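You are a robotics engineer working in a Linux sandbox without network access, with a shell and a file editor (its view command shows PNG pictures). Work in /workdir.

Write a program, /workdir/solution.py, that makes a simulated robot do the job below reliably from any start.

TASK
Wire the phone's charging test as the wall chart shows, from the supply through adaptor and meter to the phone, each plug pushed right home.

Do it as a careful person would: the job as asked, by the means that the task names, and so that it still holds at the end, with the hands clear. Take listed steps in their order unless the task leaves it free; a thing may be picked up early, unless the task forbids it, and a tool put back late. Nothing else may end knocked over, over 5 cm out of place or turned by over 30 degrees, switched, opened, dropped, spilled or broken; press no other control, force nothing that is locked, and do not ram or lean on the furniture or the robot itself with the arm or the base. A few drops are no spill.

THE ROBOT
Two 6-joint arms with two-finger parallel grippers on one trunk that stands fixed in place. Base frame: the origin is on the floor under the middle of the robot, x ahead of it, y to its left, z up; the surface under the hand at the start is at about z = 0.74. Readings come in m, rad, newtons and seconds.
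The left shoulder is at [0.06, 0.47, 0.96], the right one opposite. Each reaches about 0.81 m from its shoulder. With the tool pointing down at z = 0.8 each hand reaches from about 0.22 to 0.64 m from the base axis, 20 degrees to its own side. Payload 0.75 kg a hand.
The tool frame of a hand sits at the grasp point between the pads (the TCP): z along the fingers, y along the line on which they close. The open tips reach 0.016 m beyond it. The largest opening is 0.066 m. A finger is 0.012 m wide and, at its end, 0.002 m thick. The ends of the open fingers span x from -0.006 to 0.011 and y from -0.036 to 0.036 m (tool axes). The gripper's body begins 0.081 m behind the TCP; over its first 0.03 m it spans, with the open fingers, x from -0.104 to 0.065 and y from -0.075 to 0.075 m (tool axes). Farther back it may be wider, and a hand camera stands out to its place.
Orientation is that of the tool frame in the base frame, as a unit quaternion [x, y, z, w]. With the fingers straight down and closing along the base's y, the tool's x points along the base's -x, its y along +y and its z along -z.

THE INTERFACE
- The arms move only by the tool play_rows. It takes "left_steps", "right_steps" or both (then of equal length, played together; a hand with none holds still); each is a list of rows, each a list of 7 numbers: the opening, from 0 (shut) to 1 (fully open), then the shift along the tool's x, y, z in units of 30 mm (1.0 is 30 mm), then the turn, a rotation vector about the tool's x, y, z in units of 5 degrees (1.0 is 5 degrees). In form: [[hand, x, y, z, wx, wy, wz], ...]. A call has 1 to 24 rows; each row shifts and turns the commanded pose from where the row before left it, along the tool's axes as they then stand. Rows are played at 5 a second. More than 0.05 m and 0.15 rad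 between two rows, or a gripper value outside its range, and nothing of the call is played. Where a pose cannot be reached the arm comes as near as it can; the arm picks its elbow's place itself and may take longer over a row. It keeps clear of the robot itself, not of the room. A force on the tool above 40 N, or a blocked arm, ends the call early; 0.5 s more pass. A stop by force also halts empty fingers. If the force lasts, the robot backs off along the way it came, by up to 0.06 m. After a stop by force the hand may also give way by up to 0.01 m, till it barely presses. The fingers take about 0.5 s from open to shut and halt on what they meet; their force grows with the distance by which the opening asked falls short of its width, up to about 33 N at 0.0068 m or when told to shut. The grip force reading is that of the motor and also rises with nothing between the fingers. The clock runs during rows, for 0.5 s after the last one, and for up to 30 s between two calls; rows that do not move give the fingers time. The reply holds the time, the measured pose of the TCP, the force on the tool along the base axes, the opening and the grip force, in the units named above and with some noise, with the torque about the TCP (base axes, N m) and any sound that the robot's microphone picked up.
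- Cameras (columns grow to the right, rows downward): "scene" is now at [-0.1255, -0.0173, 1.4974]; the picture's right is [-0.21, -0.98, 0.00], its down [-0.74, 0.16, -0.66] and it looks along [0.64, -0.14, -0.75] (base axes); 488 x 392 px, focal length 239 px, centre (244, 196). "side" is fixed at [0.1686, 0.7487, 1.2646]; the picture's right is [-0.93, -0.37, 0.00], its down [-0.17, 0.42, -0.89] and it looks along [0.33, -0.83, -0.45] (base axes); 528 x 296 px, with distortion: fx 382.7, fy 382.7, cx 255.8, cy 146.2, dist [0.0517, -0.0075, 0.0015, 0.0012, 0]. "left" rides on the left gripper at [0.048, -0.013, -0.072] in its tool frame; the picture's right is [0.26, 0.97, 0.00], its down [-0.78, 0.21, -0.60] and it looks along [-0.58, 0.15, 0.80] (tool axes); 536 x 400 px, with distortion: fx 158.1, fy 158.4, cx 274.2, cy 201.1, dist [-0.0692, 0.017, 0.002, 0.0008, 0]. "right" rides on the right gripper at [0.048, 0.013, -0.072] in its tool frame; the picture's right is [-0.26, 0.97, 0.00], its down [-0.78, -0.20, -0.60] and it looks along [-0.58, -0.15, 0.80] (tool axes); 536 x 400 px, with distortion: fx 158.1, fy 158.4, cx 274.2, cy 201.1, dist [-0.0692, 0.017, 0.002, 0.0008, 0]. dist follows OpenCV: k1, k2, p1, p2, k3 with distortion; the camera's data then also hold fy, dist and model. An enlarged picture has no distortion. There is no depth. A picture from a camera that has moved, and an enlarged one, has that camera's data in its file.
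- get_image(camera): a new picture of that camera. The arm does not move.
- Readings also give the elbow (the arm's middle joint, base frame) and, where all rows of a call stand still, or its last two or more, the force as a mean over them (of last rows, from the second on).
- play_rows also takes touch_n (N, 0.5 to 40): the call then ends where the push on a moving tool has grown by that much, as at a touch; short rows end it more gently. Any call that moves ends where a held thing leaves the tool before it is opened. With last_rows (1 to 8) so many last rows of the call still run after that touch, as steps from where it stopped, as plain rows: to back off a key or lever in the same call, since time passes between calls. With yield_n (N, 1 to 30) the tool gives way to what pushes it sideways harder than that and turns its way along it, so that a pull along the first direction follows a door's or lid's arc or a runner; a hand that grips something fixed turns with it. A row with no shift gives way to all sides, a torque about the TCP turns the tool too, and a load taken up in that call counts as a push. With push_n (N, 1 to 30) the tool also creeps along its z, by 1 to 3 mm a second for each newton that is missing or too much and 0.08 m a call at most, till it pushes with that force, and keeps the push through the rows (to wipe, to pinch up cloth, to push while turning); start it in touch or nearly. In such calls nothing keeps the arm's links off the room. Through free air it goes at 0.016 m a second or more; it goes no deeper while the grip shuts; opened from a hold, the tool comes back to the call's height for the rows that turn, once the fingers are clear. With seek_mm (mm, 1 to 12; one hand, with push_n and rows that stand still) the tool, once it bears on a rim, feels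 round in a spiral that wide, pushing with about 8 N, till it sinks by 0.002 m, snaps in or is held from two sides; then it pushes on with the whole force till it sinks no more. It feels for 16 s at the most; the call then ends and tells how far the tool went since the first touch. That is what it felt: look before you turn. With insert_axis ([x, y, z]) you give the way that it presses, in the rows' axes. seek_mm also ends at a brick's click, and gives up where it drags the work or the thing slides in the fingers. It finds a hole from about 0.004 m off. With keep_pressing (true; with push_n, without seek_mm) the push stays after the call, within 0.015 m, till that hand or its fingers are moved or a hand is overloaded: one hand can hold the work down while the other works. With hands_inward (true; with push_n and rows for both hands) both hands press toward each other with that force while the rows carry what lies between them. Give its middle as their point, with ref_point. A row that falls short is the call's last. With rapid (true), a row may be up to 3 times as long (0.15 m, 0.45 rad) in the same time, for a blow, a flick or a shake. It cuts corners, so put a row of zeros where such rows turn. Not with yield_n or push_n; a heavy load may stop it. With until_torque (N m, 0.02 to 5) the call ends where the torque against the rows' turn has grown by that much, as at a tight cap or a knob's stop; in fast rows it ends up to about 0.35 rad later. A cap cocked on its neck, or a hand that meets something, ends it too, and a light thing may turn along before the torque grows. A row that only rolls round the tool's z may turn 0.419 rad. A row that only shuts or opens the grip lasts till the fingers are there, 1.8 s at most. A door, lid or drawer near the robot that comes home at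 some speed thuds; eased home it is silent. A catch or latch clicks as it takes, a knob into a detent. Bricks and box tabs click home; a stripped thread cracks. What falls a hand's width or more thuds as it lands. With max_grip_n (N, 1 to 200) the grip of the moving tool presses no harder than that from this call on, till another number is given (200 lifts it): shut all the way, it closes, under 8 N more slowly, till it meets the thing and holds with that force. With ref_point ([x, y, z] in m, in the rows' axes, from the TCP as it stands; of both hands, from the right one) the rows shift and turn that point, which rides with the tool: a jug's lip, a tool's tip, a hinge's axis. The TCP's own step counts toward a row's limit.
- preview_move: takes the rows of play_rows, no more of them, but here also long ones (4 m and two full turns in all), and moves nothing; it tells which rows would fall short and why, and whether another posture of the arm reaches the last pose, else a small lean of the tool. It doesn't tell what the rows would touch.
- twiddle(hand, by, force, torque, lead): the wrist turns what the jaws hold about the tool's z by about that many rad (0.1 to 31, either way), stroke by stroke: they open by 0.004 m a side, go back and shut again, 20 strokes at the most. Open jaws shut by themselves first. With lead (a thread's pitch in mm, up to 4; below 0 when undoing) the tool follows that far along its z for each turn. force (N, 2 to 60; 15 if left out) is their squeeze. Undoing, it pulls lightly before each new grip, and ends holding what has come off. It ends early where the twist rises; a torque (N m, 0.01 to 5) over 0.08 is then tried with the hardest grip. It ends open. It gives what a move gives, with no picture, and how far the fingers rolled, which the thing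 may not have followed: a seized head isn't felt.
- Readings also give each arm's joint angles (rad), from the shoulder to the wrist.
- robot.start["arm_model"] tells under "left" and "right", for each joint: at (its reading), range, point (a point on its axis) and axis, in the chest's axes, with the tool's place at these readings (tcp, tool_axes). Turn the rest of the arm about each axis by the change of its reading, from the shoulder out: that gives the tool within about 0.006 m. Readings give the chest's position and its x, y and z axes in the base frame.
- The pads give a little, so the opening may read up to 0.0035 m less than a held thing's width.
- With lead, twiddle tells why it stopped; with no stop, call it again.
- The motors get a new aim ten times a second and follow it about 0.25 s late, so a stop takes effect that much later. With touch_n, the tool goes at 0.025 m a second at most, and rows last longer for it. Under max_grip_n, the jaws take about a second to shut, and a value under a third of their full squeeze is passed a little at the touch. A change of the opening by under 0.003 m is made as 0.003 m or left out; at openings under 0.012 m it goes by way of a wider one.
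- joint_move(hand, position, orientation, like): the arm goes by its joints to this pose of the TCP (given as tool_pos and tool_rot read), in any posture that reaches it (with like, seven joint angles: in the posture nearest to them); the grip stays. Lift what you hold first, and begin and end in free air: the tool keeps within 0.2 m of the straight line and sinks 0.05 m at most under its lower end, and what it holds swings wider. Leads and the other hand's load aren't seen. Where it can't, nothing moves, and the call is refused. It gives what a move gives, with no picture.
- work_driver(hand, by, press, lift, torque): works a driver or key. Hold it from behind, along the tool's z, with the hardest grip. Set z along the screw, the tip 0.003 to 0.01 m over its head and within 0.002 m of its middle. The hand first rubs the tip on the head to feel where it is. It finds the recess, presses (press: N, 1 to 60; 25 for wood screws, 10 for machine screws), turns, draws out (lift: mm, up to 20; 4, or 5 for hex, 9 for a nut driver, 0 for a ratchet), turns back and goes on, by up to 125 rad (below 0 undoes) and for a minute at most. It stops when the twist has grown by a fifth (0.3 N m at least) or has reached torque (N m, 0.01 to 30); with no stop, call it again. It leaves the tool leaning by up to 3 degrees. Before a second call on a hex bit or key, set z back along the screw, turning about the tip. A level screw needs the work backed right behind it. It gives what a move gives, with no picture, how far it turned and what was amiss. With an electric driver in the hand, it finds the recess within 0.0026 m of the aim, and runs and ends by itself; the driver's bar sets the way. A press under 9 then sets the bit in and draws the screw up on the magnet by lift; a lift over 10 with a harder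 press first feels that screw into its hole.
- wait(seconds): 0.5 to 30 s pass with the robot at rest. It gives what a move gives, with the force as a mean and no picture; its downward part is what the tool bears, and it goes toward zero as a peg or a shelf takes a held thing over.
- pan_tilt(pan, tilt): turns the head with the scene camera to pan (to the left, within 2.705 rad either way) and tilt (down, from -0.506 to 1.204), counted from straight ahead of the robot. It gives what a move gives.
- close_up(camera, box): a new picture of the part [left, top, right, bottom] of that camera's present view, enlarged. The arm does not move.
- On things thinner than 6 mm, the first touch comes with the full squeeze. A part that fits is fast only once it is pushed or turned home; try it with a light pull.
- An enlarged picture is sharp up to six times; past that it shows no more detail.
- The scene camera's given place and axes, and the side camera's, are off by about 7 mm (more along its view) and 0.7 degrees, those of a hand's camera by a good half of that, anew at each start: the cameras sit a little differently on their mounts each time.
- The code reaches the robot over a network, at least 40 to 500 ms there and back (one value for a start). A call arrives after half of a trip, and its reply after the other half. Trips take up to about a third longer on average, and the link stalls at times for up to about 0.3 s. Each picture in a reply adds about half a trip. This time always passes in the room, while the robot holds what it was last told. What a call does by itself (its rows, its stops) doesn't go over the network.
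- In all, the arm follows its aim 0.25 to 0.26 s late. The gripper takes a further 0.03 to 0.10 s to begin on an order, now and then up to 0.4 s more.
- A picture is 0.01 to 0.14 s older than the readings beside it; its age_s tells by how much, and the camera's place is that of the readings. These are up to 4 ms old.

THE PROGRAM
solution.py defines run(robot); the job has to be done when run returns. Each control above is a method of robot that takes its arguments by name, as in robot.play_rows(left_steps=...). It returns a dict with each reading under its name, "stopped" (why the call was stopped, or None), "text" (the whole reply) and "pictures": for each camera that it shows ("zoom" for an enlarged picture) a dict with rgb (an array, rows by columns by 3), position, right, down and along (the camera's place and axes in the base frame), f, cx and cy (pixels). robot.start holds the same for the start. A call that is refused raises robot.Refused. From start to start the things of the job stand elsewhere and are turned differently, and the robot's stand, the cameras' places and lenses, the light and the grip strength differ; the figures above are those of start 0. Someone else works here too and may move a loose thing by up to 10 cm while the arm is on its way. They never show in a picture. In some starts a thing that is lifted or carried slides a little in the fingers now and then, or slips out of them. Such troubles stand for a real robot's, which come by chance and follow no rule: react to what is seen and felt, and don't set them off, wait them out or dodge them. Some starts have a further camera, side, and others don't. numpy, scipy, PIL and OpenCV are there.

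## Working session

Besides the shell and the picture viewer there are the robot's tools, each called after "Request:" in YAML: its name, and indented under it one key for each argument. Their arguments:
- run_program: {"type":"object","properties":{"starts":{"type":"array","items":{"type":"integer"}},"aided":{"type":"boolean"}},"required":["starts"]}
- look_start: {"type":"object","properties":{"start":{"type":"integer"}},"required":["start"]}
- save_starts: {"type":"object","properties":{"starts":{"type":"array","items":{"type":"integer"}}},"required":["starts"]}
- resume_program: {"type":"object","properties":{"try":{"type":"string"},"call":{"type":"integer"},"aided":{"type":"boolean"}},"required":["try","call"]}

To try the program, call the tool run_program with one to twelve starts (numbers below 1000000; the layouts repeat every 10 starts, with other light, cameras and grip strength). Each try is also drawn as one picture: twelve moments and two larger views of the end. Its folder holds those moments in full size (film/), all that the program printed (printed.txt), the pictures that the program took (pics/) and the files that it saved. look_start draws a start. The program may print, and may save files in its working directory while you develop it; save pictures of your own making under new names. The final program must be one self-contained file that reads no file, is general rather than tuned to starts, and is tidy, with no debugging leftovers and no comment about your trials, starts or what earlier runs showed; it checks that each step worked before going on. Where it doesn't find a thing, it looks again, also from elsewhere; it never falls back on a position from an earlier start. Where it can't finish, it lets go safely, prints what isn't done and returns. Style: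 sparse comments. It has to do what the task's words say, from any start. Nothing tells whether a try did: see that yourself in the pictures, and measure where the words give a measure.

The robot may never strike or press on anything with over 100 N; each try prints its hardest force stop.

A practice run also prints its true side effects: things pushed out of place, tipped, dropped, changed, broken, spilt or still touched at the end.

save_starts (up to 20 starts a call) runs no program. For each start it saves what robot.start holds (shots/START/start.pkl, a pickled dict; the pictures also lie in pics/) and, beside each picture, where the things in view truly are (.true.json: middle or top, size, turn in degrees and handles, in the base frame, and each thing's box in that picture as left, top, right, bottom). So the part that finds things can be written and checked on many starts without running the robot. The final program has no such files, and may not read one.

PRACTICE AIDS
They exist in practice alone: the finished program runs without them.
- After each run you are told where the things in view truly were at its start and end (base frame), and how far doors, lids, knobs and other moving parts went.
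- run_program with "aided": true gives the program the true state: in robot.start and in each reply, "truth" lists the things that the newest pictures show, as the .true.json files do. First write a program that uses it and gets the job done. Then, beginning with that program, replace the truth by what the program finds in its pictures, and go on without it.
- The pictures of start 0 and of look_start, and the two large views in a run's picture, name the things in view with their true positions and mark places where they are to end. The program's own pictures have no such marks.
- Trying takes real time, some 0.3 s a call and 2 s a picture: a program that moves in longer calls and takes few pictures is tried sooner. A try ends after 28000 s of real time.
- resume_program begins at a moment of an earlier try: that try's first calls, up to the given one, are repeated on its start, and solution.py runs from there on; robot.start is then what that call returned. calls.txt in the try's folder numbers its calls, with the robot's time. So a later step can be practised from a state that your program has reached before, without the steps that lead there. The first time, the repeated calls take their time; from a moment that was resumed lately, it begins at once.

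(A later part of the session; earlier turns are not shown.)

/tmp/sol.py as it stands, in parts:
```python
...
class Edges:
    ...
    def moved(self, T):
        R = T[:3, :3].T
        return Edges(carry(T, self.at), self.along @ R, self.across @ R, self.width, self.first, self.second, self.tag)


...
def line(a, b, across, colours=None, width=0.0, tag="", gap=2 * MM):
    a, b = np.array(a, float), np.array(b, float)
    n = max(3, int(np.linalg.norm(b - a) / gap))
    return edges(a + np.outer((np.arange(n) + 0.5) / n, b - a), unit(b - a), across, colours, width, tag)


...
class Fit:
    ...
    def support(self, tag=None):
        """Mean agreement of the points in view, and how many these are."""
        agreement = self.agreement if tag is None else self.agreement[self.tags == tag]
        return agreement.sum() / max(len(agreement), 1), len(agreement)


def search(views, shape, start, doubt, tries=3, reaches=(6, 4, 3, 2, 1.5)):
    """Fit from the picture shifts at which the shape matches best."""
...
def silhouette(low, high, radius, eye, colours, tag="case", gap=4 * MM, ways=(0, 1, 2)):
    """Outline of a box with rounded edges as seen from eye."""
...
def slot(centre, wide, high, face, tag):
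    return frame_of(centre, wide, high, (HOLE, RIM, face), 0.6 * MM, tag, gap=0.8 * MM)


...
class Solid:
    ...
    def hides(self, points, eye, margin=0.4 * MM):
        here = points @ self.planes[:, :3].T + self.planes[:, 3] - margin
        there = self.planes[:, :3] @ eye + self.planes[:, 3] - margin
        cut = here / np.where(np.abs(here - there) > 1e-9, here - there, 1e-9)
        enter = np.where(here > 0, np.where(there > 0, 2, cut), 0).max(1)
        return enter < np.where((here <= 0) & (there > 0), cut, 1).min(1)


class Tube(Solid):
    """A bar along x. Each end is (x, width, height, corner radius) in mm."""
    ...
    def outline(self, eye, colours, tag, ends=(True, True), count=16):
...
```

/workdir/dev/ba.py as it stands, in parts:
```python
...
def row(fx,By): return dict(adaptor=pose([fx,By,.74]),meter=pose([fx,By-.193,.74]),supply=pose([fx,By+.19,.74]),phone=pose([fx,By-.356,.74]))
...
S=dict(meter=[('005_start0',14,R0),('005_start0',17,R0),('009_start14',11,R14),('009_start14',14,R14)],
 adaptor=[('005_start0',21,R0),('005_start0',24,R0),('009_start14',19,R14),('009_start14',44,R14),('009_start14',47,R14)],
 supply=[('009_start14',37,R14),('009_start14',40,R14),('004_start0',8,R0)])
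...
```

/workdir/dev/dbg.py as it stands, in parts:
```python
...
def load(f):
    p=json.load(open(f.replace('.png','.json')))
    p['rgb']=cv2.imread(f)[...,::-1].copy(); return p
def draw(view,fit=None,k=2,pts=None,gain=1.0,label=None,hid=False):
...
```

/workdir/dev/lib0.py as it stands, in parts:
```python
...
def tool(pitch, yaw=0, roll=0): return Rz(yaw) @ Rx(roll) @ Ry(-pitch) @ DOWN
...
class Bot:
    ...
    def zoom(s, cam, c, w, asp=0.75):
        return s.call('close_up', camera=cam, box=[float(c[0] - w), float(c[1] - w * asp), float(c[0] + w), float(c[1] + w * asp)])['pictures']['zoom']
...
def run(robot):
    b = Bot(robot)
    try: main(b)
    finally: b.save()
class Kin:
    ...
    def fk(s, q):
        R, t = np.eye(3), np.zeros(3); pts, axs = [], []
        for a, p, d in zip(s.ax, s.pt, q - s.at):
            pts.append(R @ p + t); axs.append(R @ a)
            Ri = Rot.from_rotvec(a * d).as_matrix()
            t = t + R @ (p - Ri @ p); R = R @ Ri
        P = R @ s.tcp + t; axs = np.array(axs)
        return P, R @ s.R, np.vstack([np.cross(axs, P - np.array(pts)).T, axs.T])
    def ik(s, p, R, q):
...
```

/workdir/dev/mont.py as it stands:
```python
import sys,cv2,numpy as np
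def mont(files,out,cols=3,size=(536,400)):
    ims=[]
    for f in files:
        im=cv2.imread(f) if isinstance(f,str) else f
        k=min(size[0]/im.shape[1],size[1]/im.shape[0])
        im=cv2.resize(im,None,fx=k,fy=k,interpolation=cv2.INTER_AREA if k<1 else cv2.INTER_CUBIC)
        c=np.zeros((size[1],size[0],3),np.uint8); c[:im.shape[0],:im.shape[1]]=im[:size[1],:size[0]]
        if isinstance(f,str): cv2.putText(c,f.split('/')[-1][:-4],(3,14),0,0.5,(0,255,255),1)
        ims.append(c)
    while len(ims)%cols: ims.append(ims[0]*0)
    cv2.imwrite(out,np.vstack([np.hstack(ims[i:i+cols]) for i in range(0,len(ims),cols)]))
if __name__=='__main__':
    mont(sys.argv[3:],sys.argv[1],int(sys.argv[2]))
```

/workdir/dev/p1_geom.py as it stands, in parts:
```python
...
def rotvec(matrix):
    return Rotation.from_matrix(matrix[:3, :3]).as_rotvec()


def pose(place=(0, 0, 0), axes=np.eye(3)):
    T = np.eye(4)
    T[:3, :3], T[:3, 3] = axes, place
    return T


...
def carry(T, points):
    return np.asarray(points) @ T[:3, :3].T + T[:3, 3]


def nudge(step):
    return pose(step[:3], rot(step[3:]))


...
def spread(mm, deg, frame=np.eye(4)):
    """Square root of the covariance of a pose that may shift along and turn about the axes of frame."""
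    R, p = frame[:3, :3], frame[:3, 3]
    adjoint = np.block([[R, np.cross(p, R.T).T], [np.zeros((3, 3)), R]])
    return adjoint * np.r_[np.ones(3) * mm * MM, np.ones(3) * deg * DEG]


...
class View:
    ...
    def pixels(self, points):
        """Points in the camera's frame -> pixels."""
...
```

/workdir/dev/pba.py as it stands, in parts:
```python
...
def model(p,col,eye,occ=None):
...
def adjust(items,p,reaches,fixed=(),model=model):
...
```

```bash
cd /workdir; cat > dev/an4.py <<'E'
import sys; sys.path.insert(0,'dev')
from lib0 import *
L=pickle.load(open('runs/009_start14/log.pkl','rb'))
K=Kin(L[0][2],'right')
print([k for k in L[2][2]]); 
L6=pickle.load(open('runs/006_start0/log.pkl','rb')); print(L6[7][2]['text']); print(L6[7][2]['stopped'])
for fx in (0.47,0.51,0.55):
  for y in (-0.42,-0.37,-0.3,-0.2,-0.1,0.0,0.05):
    s=''
    for pit in (15,25,30,35,40,45,50):
        R=tool(pit); P=np.array([fx-0.02,y,0.782])-R@[0.004,0,0.016]
        q=K.ik(P,R,[0.6,0.4,1.8,-1,0.5,1.2]); ok=np.linalg.norm(K.fk(q)[0]-P)<1e-3
        s+=' %6.2f%s'%(q[4],' ' if ok else '!')+'(%4.2f)'%q[2]
    print(fx,y,s)
E
python3 dev/an4.py
```

```text
['stopped', 'text', 'clock', 'left_tool_pos', 'left_tool_rot', 'left_wrist_force', 'left_wrist_torque', 'left_opening', 'left_gripper_force', 'left_joint angles', 'left_elbow', 'right_tool_pos', 'right_tool_rot', 'right_wrist_force', 'right_wrist_torque', 'right_opening', 'right_gripper_force', 'right_joint angles', 'right_elbow', 'chest position', 'chest axes', 'head pan, tilt', 'truth', 'pictures']
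clock: 12.1
left_tool_pos: [0.3576, 0.032, 0.8736]
left_tool_rot: [0.655, 0.655, -0.27, 0.264]
left_wrist_force: [0.4, 1.2, 0.1]
left_wrist_torque: [0.0, 0.04, -0.01]
left_opening: 0.0661
left_gripper_force: 0.1
left_joint angles: [0.785, 0.461, 0.0, 1.775, 1.087, 0.599, -1.627]
left_elbow: [0.1921, 0.3378, 1.2019]
right_tool_pos: [0.356, -0.2142, 0.7604]
right_tool_rot: [-0.076, 0.951, 0.017, 0.3]
right_wrist_force: [-1.9, -1.2, 1.0]
right_wrist_torque: [-0.17, -0.21, 0.02]
right_opening: 0.0357
right_gripper_force: 0.0
right_joint angles: [0.92, 0.466, 0.0, 2.288, 1.41, -0.422, -0.735]
right_elbow: [0.174, -0.3209, 1.2012]
right joints allow a turn about the tool's z of: [3.84, -2.269]
chest position: [0.0, 0.0001, 0.9601]
chest axes: [[1.0, 0.0, 0.0], [0.0, 1.0, -0.0001], [0.0, 0.0001, 1.0]]
head pan, tilt: [-0.208, 0.855]
stopped in row 6 (right hand): the force on the tool changed by as much as was asked; the commanded pose now lies on the row's line, as far along as the tool got
stopped in row 6 (right hand): the force on the tool changed by as much as was asked; the commanded pose now lies on the row's line, as far along as the tool got
0.47 -0.42    0.42 (2.13)   0.16 (2.27)   0.09 (2.34)   0.18 (2.40)   0.33 (2.45)   0.49 (2.50)   0.66 (2.54)
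0.47 -0.37    0.45 (2.09)   0.23 (2.23)   0.17 (2.29)   0.22 (2.35)   0.34 (2.40)   0.49 (2.45)   0.64 (2.48)
0.47 -0.3    0.53 (1.98)   0.34 (2.12)   0.29 (2.18)   0.31 (2.23)   0.39 (2.28)   0.49 (2.32)   0.62 (2.35)
0.47 -0.2    0.67 (1.74)   0.52 (1.87)   0.47 (1.93)   0.47 (1.98)   0.50 (2.02)   0.56 (2.06)   0.64 (2.09)
0.47 -0.1    0.87 (1.38)   0.72 (1.52)   0.68 (1.58)   0.65 (1.62)   0.65 (1.67)   0.68 (1.70)   0.72 (1.73)
0.47 0.0    1.18 (0.79)   1.00 (0.99)   0.94 (1.06)   0.90 (1.12)   0.87 (1.18)   0.87 (1.22)   0.88 (1.25)
0.47 0.05    1.51!(0.14)   1.28!(0.43)   1.16 (0.60)   1.09 (0.71)   1.04 (0.79)   1.01 (0.86)   1.00 (0.90)
0.51 -0.42    0.50 (1.97)   0.23 (2.12)   0.11 (2.19)   0.12 (2.25)   0.25 (2.31)   0.40 (2.36)   0.56 (2.40)
0.51 -0.37    0.52 (1.93)   0.28 (2.08)   0.18 (2.14)   0.18 (2.20)   0.27 (2.26)   0.41 (2.31)   0.55 (2.35)
0.51 -0.3    0.59 (1.83)   0.38 (1.97)   0.30 (2.03)   0.29 (2.09)   0.34 (2.15)   0.43 (2.19)   0.55 (2.23)
0.51 -0.2    0.73 (1.59)   0.55 (1.73)   0.49 (1.79)   0.46 (1.85)   0.47 (1.90)   0.51 (1.94)   0.59 (1.98)
0.51 -0.1    0.94 (1.21)   0.76 (1.37)   0.70 (1.44)   0.66 (1.50)   0.64 (1.55)   0.65 (1.59)   0.69 (1.62)
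0.51 0.0    1.38!(0.36)   1.08 (0.76)   1.00 (0.87)   0.93 (0.96)   0.89 (1.02)   0.86 (1.08)   0.86 (1.12)
0.51 0.05    1.50!(0.11)   1.47!(0.03)   1.48!(0.03)   1.20!(0.37)   1.10!(0.53)   1.04 (0.64)   1.01 (0.71)
0.55 -0.42    0.58 (1.80)   0.30 (1.96)   0.17 (2.03)   0.08 (2.09)   0.17 (2.15)   0.32 (2.21)   0.47 (2.25)
0.55 -0.37    0.60 (1.76)   0.34 (1.91)   0.23 (1.99)   0.16 (2.05)   0.21 (2.11)   0.33 (2.16)   0.47 (2.21)
0.55 -0.3    0.67 (1.65)   0.43 (1.81)   0.34 (1.88)   0.28 (1.95)   0.30 (2.00)   0.37 (2.05)   0.48 (2.09)
0.55 -0.2    0.81 (1.41)   0.60 (1.57)   0.52 (1.64)   0.47 (1.70)   0.45 (1.76)   0.48 (1.81)   0.54 (1.85)
0.55 -0.1    1.04 (0.99)   0.82 (1.19)   0.74 (1.27)   0.68 (1.34)   0.64 (1.40)   0.63 (1.45)   0.65 (1.50)
0.55 0.0    1.48!(0.12)   1.29!(0.29)   1.11 (0.57)   1.00 (0.71)   0.93 (0.82)   0.88 (0.90)   0.85 (0.96)
0.55 0.05    1.49!(0.10)   1.42!(0.03)   1.36!(0.03)   1.35!(0.03)   1.36!(0.03)   1.04!(0.52)   1.05!(0.43)
```

```bash
cd /workdir; cat dev/e1.py; ls runs/003_start1/pics | grep png | tr '\n' ' '; python3 - <<'E'
import glob,subprocess
f=[]
for s in (1,2,5,8): f+=sorted(glob.glob(f'runs/003_start{s}/pics/*zoom.png'))[:3]
subprocess.run(['python3','dev/mont.py','pics/m1.png','3']+f)
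E
```

```text
def main(b):
    b.jm('left', [0.36, 0.15, 0.86], tool(30)); b.show('left')
    b.jm('right', [0.36, -0.10, 0.88], tool(45, 90)); b.show('right')
    p = b.img('right')
    b.zoom('right', px(p, [0.34,0.15,0.90]), 120)
    b.zoom('right', px(p, [0.36,0.15,0.87]), 45)
    p = b.img('left')
    b.zoom('left', [268,200], 100)
    b.mv('left', op=0.0, still=3); b.show('left')
    b.zoom('left', [268,200], 100)
    b.zoom('right', px(b.img('right'), [0.36,0.15,0.87]), 45)
    p = b.img('side')
    b.zoom('side', px(p, [0.33,0.15,0.90]), 90)
    b.mv('left', op=0.5, still=3); b.show('left')
    for d in ([0.02,0,0],[0.002,0,0],[-0.002,0,0],[-0.002,0,0],[-0.002,0,0],[0,0,0.001],[0,0,0.001],[0,0,0.001],[0,0,0.001],[0,0,0.001],[0,0,0.001],[0,0.001,0],[0,0.001,0],[0,0.001,0],[0,0.001,0],[0,-0.001,0],[0,-0.001,0],[0,-0.001,0],[0,-0.001,0],[0,-0.001,0]):
        b.mv('left', b.cmd['left'][0]+d); b.show('left', str(d))
000_left.png 000_right.png 000_scene.png 000_side.png 005_scene.png 006_zoom.png 007_zoom.png 008_zoom.png 009_zoom.png 
```

View /workdir/pics/m1.png

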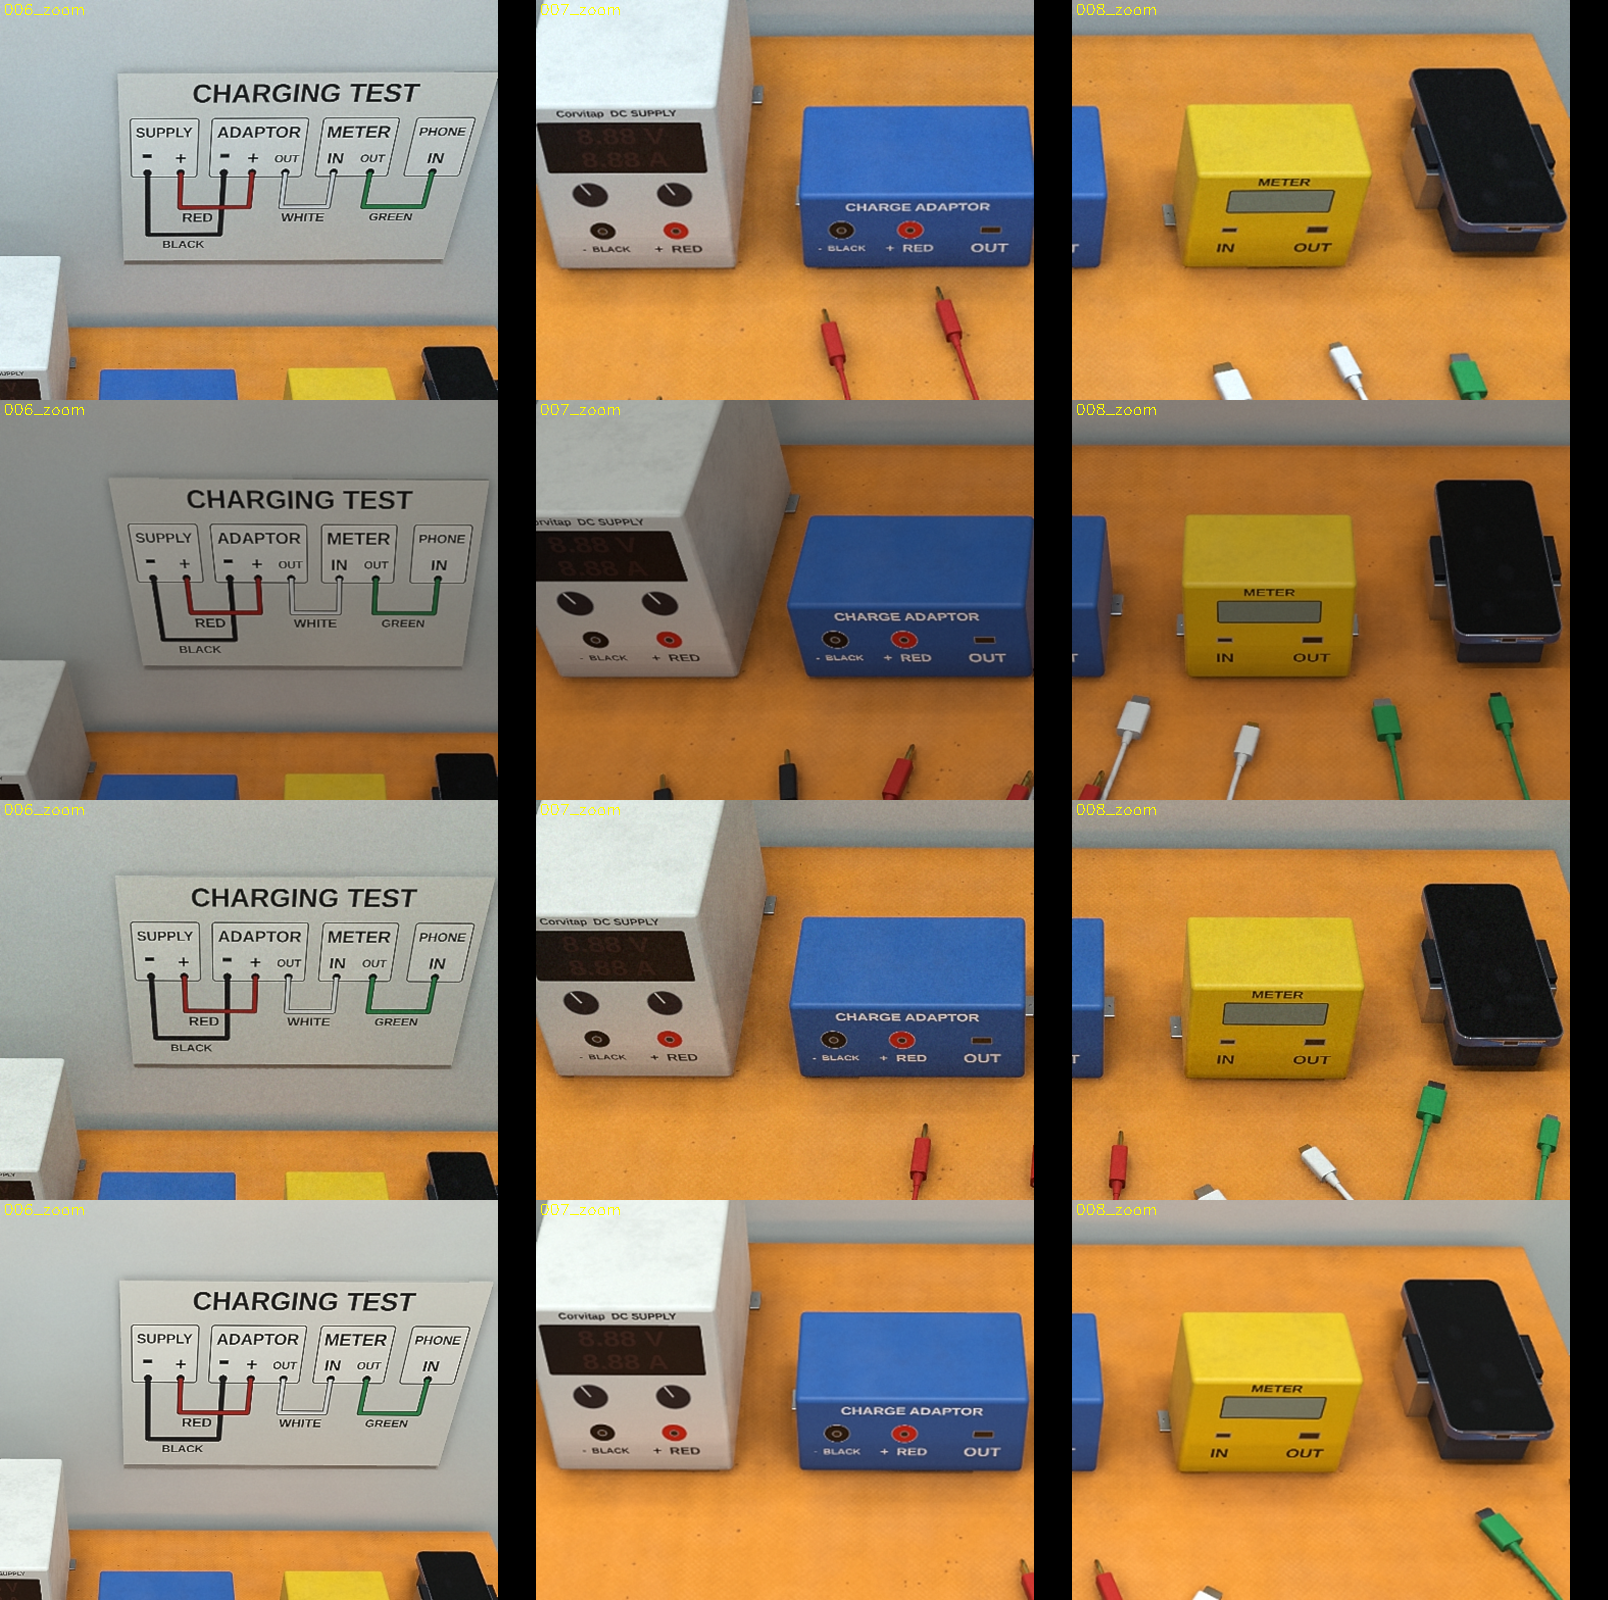

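```bash
cd /workdir; python3 - <<'E'
import sys; sys.path.insert(0,'dev')
from dbg import *
f=[f'runs/005_start0/pics/{i:03d}_zoom.png' for i in (5,6,9,10)]+[f'runs/009_start14/pics/{i:03d}_zoom.png' for i in (4,8)]
ims=[np.clip(255*(cv2.imread(x)/255.)**0.7,0,255).astype(np.uint8) for x in f]
ims[4]=ims[4][100:350,80:415]; ims[5]=ims[5][100:350,40:375]
mont(ims,'pics/m1.png',2,(804,600))
E
```

```text
(no output)
```

View /workdir/pics/m1.png

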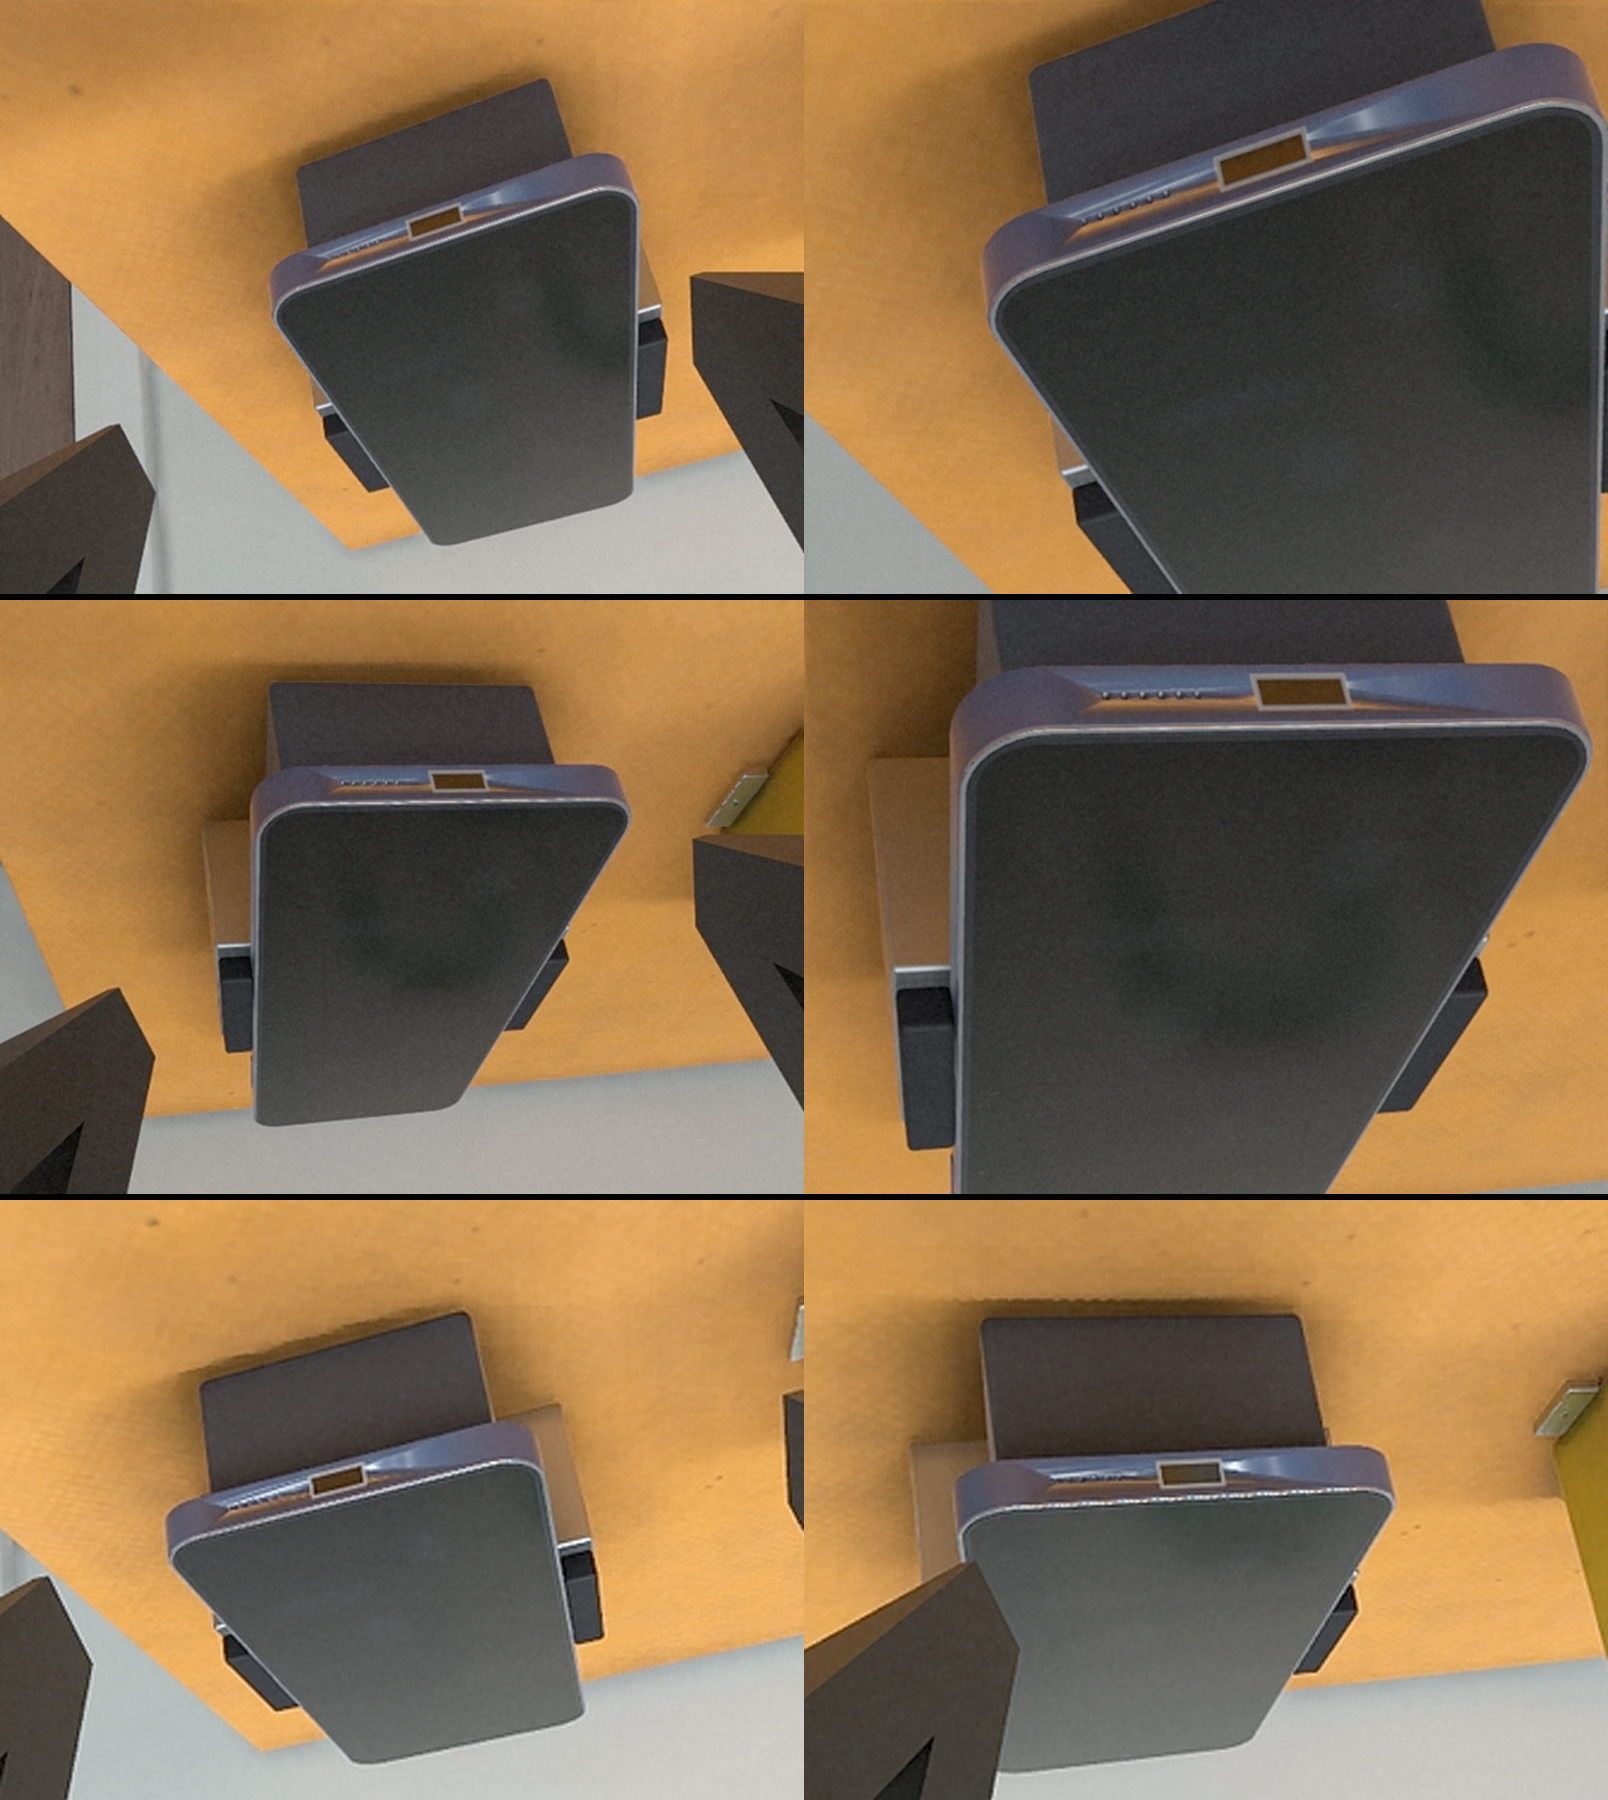

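```bash
cd /workdir; cat > dev/phba.py <<'E'
from pba import *
import ba
UP=pose((0,0,0),np.array([Z,Y,-X]).T)   # tube x -> z
FR=(80,80,105)
p=dict(W=71.5,D=150,R=10,zb=38.3,zt=46.3,x0=0.3,iw=9.9,ih=4.1,cw=57.8,cx=14.6,z0=0.3,gi=0.6,gz=46.4)
def phone(p,c,eye):
    m={k:v*MM for k,v in p.items()}
    F=pose([m['x0']+m['D']/2,0,0])@UP; e2=carry(inv(F),eye)
    slab=Tube((p['zb'],p['W'],p['D'],p['R']),(p['zt'],p['W'],p['D'],p['R']))
    o=slab.outline(e2,None,'case',count=4); o=o[o.tag!='crease'].moved(F)
    o=o[(o.at[:,0]<0.04)|(o.at[:,0]>0.105)]
    s=silhouette((m['cx'],-m['cw']/2,m['z0']),(0.12,m['cw']/2,0.036),1.2*MM,eye,((38,32,36),(80,42,14)),'stand',1.5*MM)
    s=s[(s.at[:,0]<m['cx']+0.004)&~slab.hides(carry(inv(F),s.at),e2,1*MM)]
    g=line((m['gi'],-0.024,m['gz']),(m['gi'],0.024,m['gz']),X,(FR,(150,150,155),(35,38,36)),0.6*MM,'glass')
    return o+s+g+slot(np.array([0,0,0.0424]),m['iw'],m['ih'],FR,'in')
items=[]
for d,i,R in ba.S['phone']:
    v=View(load(f'runs/{d}/pics/{i:03d}_zoom.png')); T=inv(v.pose)@R['phone']; L=spread(8,3,inv(T))
    sh=lambda T:phone(p,0,inv(T)[:3,3])
    f=max((search([v],sh,T@nudge(L@np.array(k)),L,8,(16,12,8,6,4,3)) for k in ([0,0,0,0,0,0],[0,0,1,0,0,0],[0,0,-1,0,0,0])),key=lambda f:f.score)
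    items.append(dict(v=v,T=f.pose,L=L,s=np.zeros(6),c=0))
pm=pickle.load(open('dev/meter.pkl','rb')); MT=[]
for s,(bx,by) in enumerate(ba.B):
    fs=sorted(glob.glob(f'runs/003_start{s}/pics/*zoom.png')); v=View(load(fs[2]))
    T=inv(v.pose)@ba.row(bx-0.06,by)['meter']; L=np.hstack([spread((4,4,7),0.45,inv(T)),spread(25,0)[:,:2]])
    f=search([v],lambda T:ba.model('meter',pm,inv(T)[:3,3]),T,L,5,(6,4,3,2,1.5)); MT.append(f.pose)
    T=f.pose@pose([0,-0.163,0]); L=spread((5,5,0.3),0.1)
    f=search([v],sh,T,L,5,(6,4,3)); items.append(dict(v=v,T=T,L=L,s=f.state,c=0))
p=adjust(items,p,(8,6,5,4,3,3,2,2,1.5,1.5),fixed=('z0','gz'),model=phone)
ims=[]
for I in items:
    f=Fit([I['v']],sh,I['T'],I['L'],(2,1.5),I['s']); ims.append(draw(I['v'],f,1,label='%.2f'%f.support()[0],gain=1.3)); E=I['v'].pose@f.pose; print('  ',f.state*[5,5,.3,.1,.1,.1],E[:3,3],rotvec(E)/DEG)
mont(ims[:9],'pics/m1.png',3,(536,400))
E
python3 dev/phba.py
```

```text
W=73.45(0.15) D=156.91(0.34) R=8.67(0.22) zb=37.93(0.19) zt=45.61(0.26) x0=0.68(0.21) iw=10.01(0.10) ih=4.08(0.06) cw=59.34(0.17) cx=14.85(0.11) gi=0.89(0.05) rms 0.2837665118226516
   [ 0.0523 -0.0753  0.1156  0.0144 -0.0003  0.0006] [ 0.4662 -0.32    0.7405] [-1.1024 -1.0563  3.4272]
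   [ 0.7008  0.0331  0.2441  0.0319 -0.0112 -0.0053] [ 0.4661 -0.32    0.7404] [-1.1213 -1.0563  3.3838]
   [-0.465   0.0087  0.0983  0.0131  0.0061  0.0099] [ 0.4564 -0.3261  0.7362] [-1.4034  0.1923  3.4241]
   [ 0.8858 -2.9348  0.1097 -0.0383 -0.0082 -0.0146] [ 0.4561 -0.3268  0.7371] [-1.7439 -0.5725  3.0971]
   [ 0.6973  0.6938  0.1104  0.0157 -0.0098 -0.0011] [ 0.5247 -0.2921  0.7349] [-1.3002  0.6687  0.1927]
   [-0.2231  0.5385  0.0748  0.0131  0.0019  0.006 ] [ 0.5284 -0.2917  0.7371] [-1.2026 -0.6149 -0.2798]
   [ 1.2879 -2.1927  0.0431 -0.0298 -0.0379  0.0165] [ 0.4867 -0.3314  0.7419] [-0.2422 -0.2396  0.2565]
   [-0.5967  0.052  -0.1014  0.0062  0.1065  0.0031] [ 0.5144 -0.3746  0.7494] [-0.0441 -0.3775  0.2615]
   [ 0.2378 -0.7116  0.0441 -0.0066 -0.0532  0.0108] [ 0.5193 -0.1675  0.736 ] [0.0299 0.0964 0.016 ]
   [ 0.2407 -3.3808  0.0116 -0.0077 -0.0277 -0.0115] [ 0.5336 -0.2777  0.7419] [ 0.1414 -0.2133 -0.056 ]
   [ 0.6751 -0.3072  0.033  -0.006  -0.0069  0.0457] [ 0.5155 -0.2718  0.7357] [-0.0995  0.4136  0.1014]
   [-0.6622 -1.4898  0.039  -0.0156 -0.0231  0.0129] [ 0.5345 -0.2868  0.7392] [ 0.1046 -0.2499 -0.1933]
   [ 0.2706 -2.577   0.0189 -0.0149 -0.0289 -0.0099] [ 0.4753 -0.2419  0.7411] [-0.3     0.1049  0.0176]
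   [-0.5701 -0.635  -0.0677 -0.0038  0.0774 -0.0085] [ 0.5155 -0.1823  0.7403] [-0.0696  0.1423 -0.1881]
   [-0.5214 -0.4363 -0.0129 -0.0005  0.0096 -0.0345] [ 0.5288 -0.3726  0.7355] [ 0.4267 -0.1036  0.0694]
   [-0.1153 -1.7738  0.0333 -0.0131 -0.0444 -0.0041] [ 0.5322 -0.1815  0.738 ] [ 0.026  -0.0649 -0.0671]
```

View /workdir/pics/m1.png

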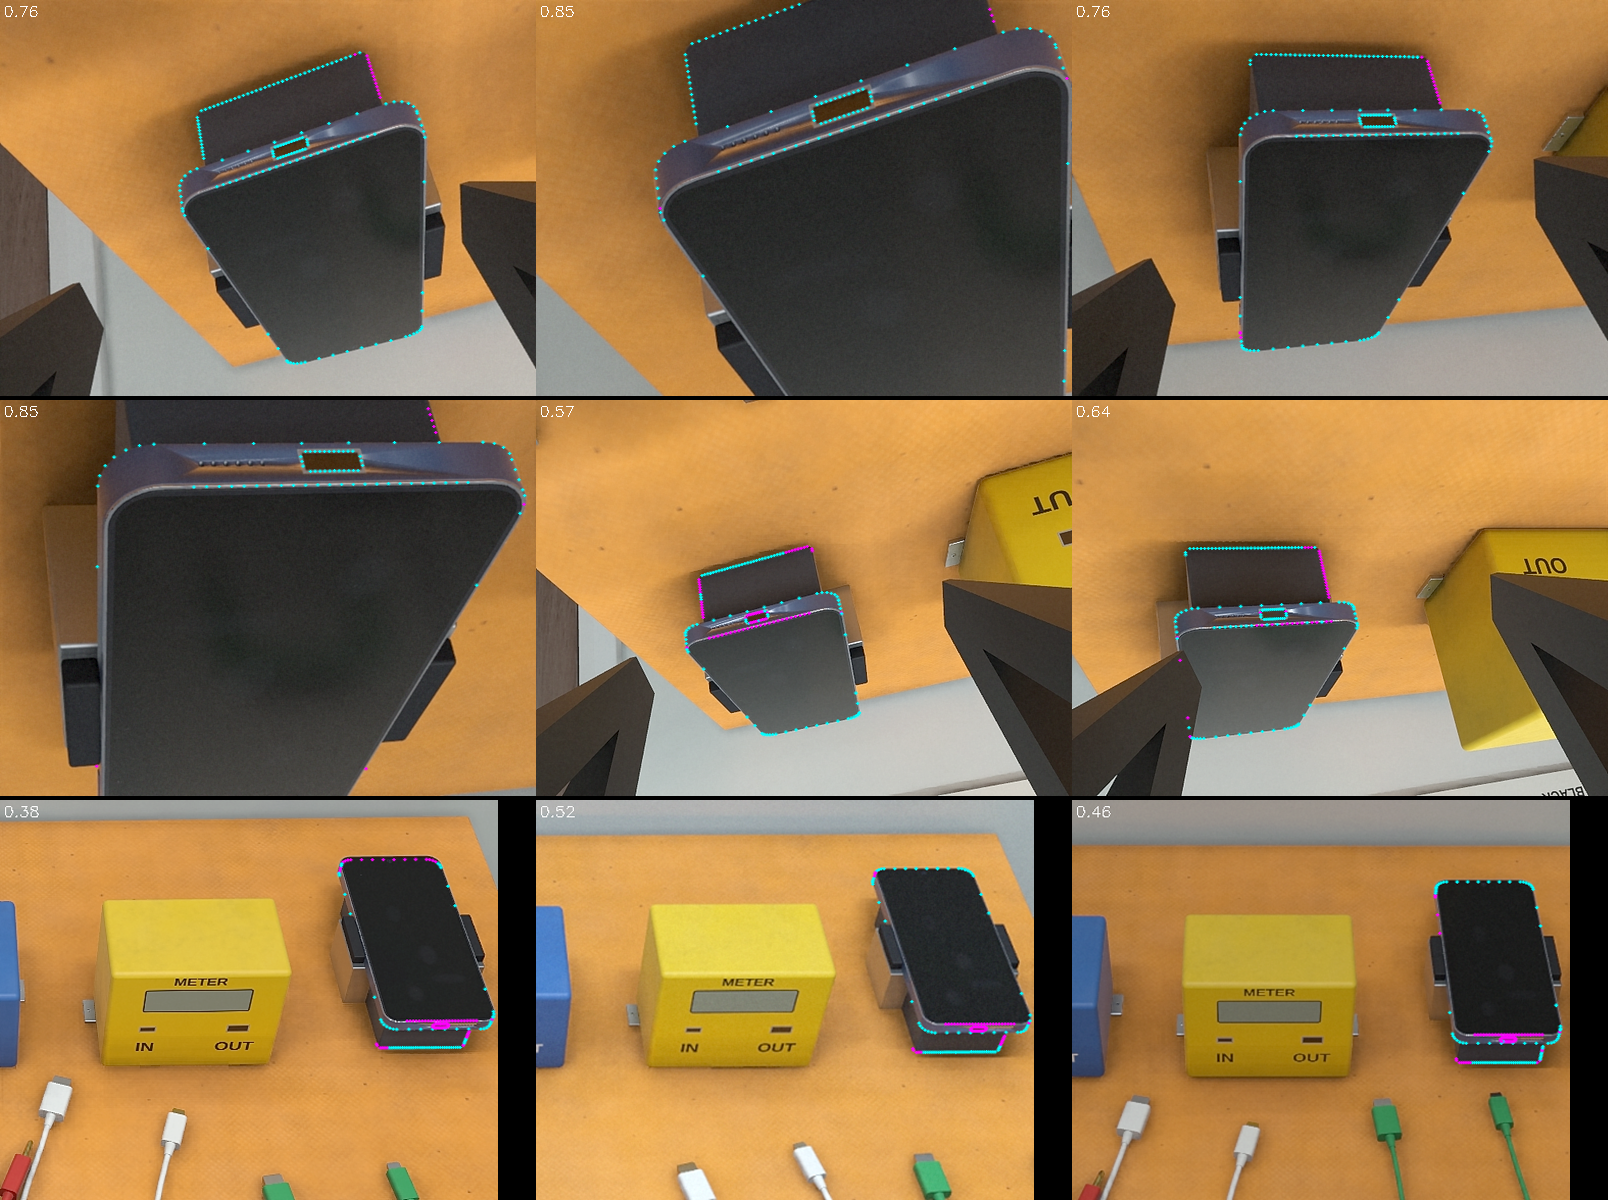

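```bash
cd /workdir; python3 - <<'E'
s=open('dev/phba.py').read()
s=s[:s.index('items=[]')]+'''
p.update(W=73.4,D=157,R=8.7,zb=38.2,zt=46.2,x0=0.4,iw=10.1,ih=4.15,cw=59,cx=14.85,gi=0.85)
sh=lambda T:phone(p,0,inv(T)[:3,3])
pm=pickle.load(open('dev/meter.pkl','rb')); ims=[]
for s,(bx,by) in enumerate(ba.B):
    fs=sorted(glob.glob(f'runs/003_start{s}/pics/*zoom.png')); v=View(load(fs[2]))
    T=inv(v.pose)@ba.row(bx-0.06,by)['meter']; L=np.hstack([spread((4,4,7),0.45,inv(T)),spread(25,0)[:,:2]])
    f=search([v],lambda T:ba.model('meter',pm,inv(T)[:3,3]),T,L,5,(6,4,3,2,1.5))
    T=f.pose@pose([0,-0.164,0]); L=spread((3,5,0.01),0.02)
    I=dict(v=v,T=T,L=L,s=np.zeros(6),c=0); q=dict(p)
    for k in range(3): q=adjust([I],q,(8,6,4) if k==0 else (4,3,2,1.5),fixed=('z0','gz','iw','ih','gi','x0','zb','zt','R'),model=phone)
    f=Fit([v],lambda T:phone(q,0,inv(T)[:3,3]),T,L,(1.5,),I['s']); print(s,'====',f.state[:2]*[3,5],q['cw']/q['W'])
    im=draw(v,f,4,gain=1.3); u=v.pixels(carry(f.pose,[0.05,0,0.03])).astype(int)*4; x=min(u[0]-350,im.shape[1]-700); ims.append(im[max(0,u[1]-500):u[1]+400,x:x+700])
mont(ims,'pics/m1.png',5,(380,490))
'''
open('dev/phba2.py','w').write(s)
E
python3 dev/phba2.py | grep -B1 ===
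```

```text
W=74.10(0.37) D=159.78(0.40) cw=60.91(0.85) cx=15.16(0.31) rms 0.24506301859993246
0 ==== [ 1.1829 -0.7913] 0.8220445738124051
--
W=72.83(0.37) D=155.40(0.40) cw=60.54(0.87) cx=14.62(0.29) rms 0.22089795793453088
1 ==== [-0.4269  1.4587] 0.8312714659804273
--
W=72.77(0.41) D=158.30(0.42) cw=60.21(0.76) cx=15.30(0.33) rms 0.29022872579180337
2 ==== [-0.1284  0.5569] 0.8274210965778366
--
W=70.28(0.41) D=161.05(0.43) cw=56.72(0.89) cx=15.14(0.37) rms 0.27308856803198733
3 ==== [ 0.1052 -3.7739] 0.8070805846218736
--
W=73.34(0.42) D=156.73(0.41) cw=60.66(0.93) cx=14.81(0.37) rms 0.30000575453753087
4 ==== [0.7055 0.9502] 0.8270914492785763
--
W=69.75(0.41) D=160.09(0.43) cw=56.26(0.88) cx=15.00(0.36) rms 0.28232663087715987
5 ==== [-0.6799 -2.3261] 0.8066204221584656
--
W=73.72(0.50) D=159.99(0.40) cw=59.85(0.83) cx=15.03(0.30) rms 0.23887223413505873
6 ==== [ 0.1658 -1.3878] 0.8118979198555266
--
W=72.73(0.45) D=155.77(0.40) cw=59.93(0.87) cx=14.68(0.35) rms 0.2645953955902837
7 ==== [-0.3476  0.2981] 0.8239366730794423
--
W=73.05(0.39) D=156.35(0.41) cw=59.83(0.90) cx=14.61(0.28) rms 0.22386813671552483
8 ==== [-0.3801  0.7678] 0.8190872809470554
--
W=72.73(0.47) D=158.77(0.41) cw=59.57(0.79) cx=15.07(0.31) rms 0.2550827008592426
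9 ==== [-0.2561 -0.8675] 0.8190283708600335
```

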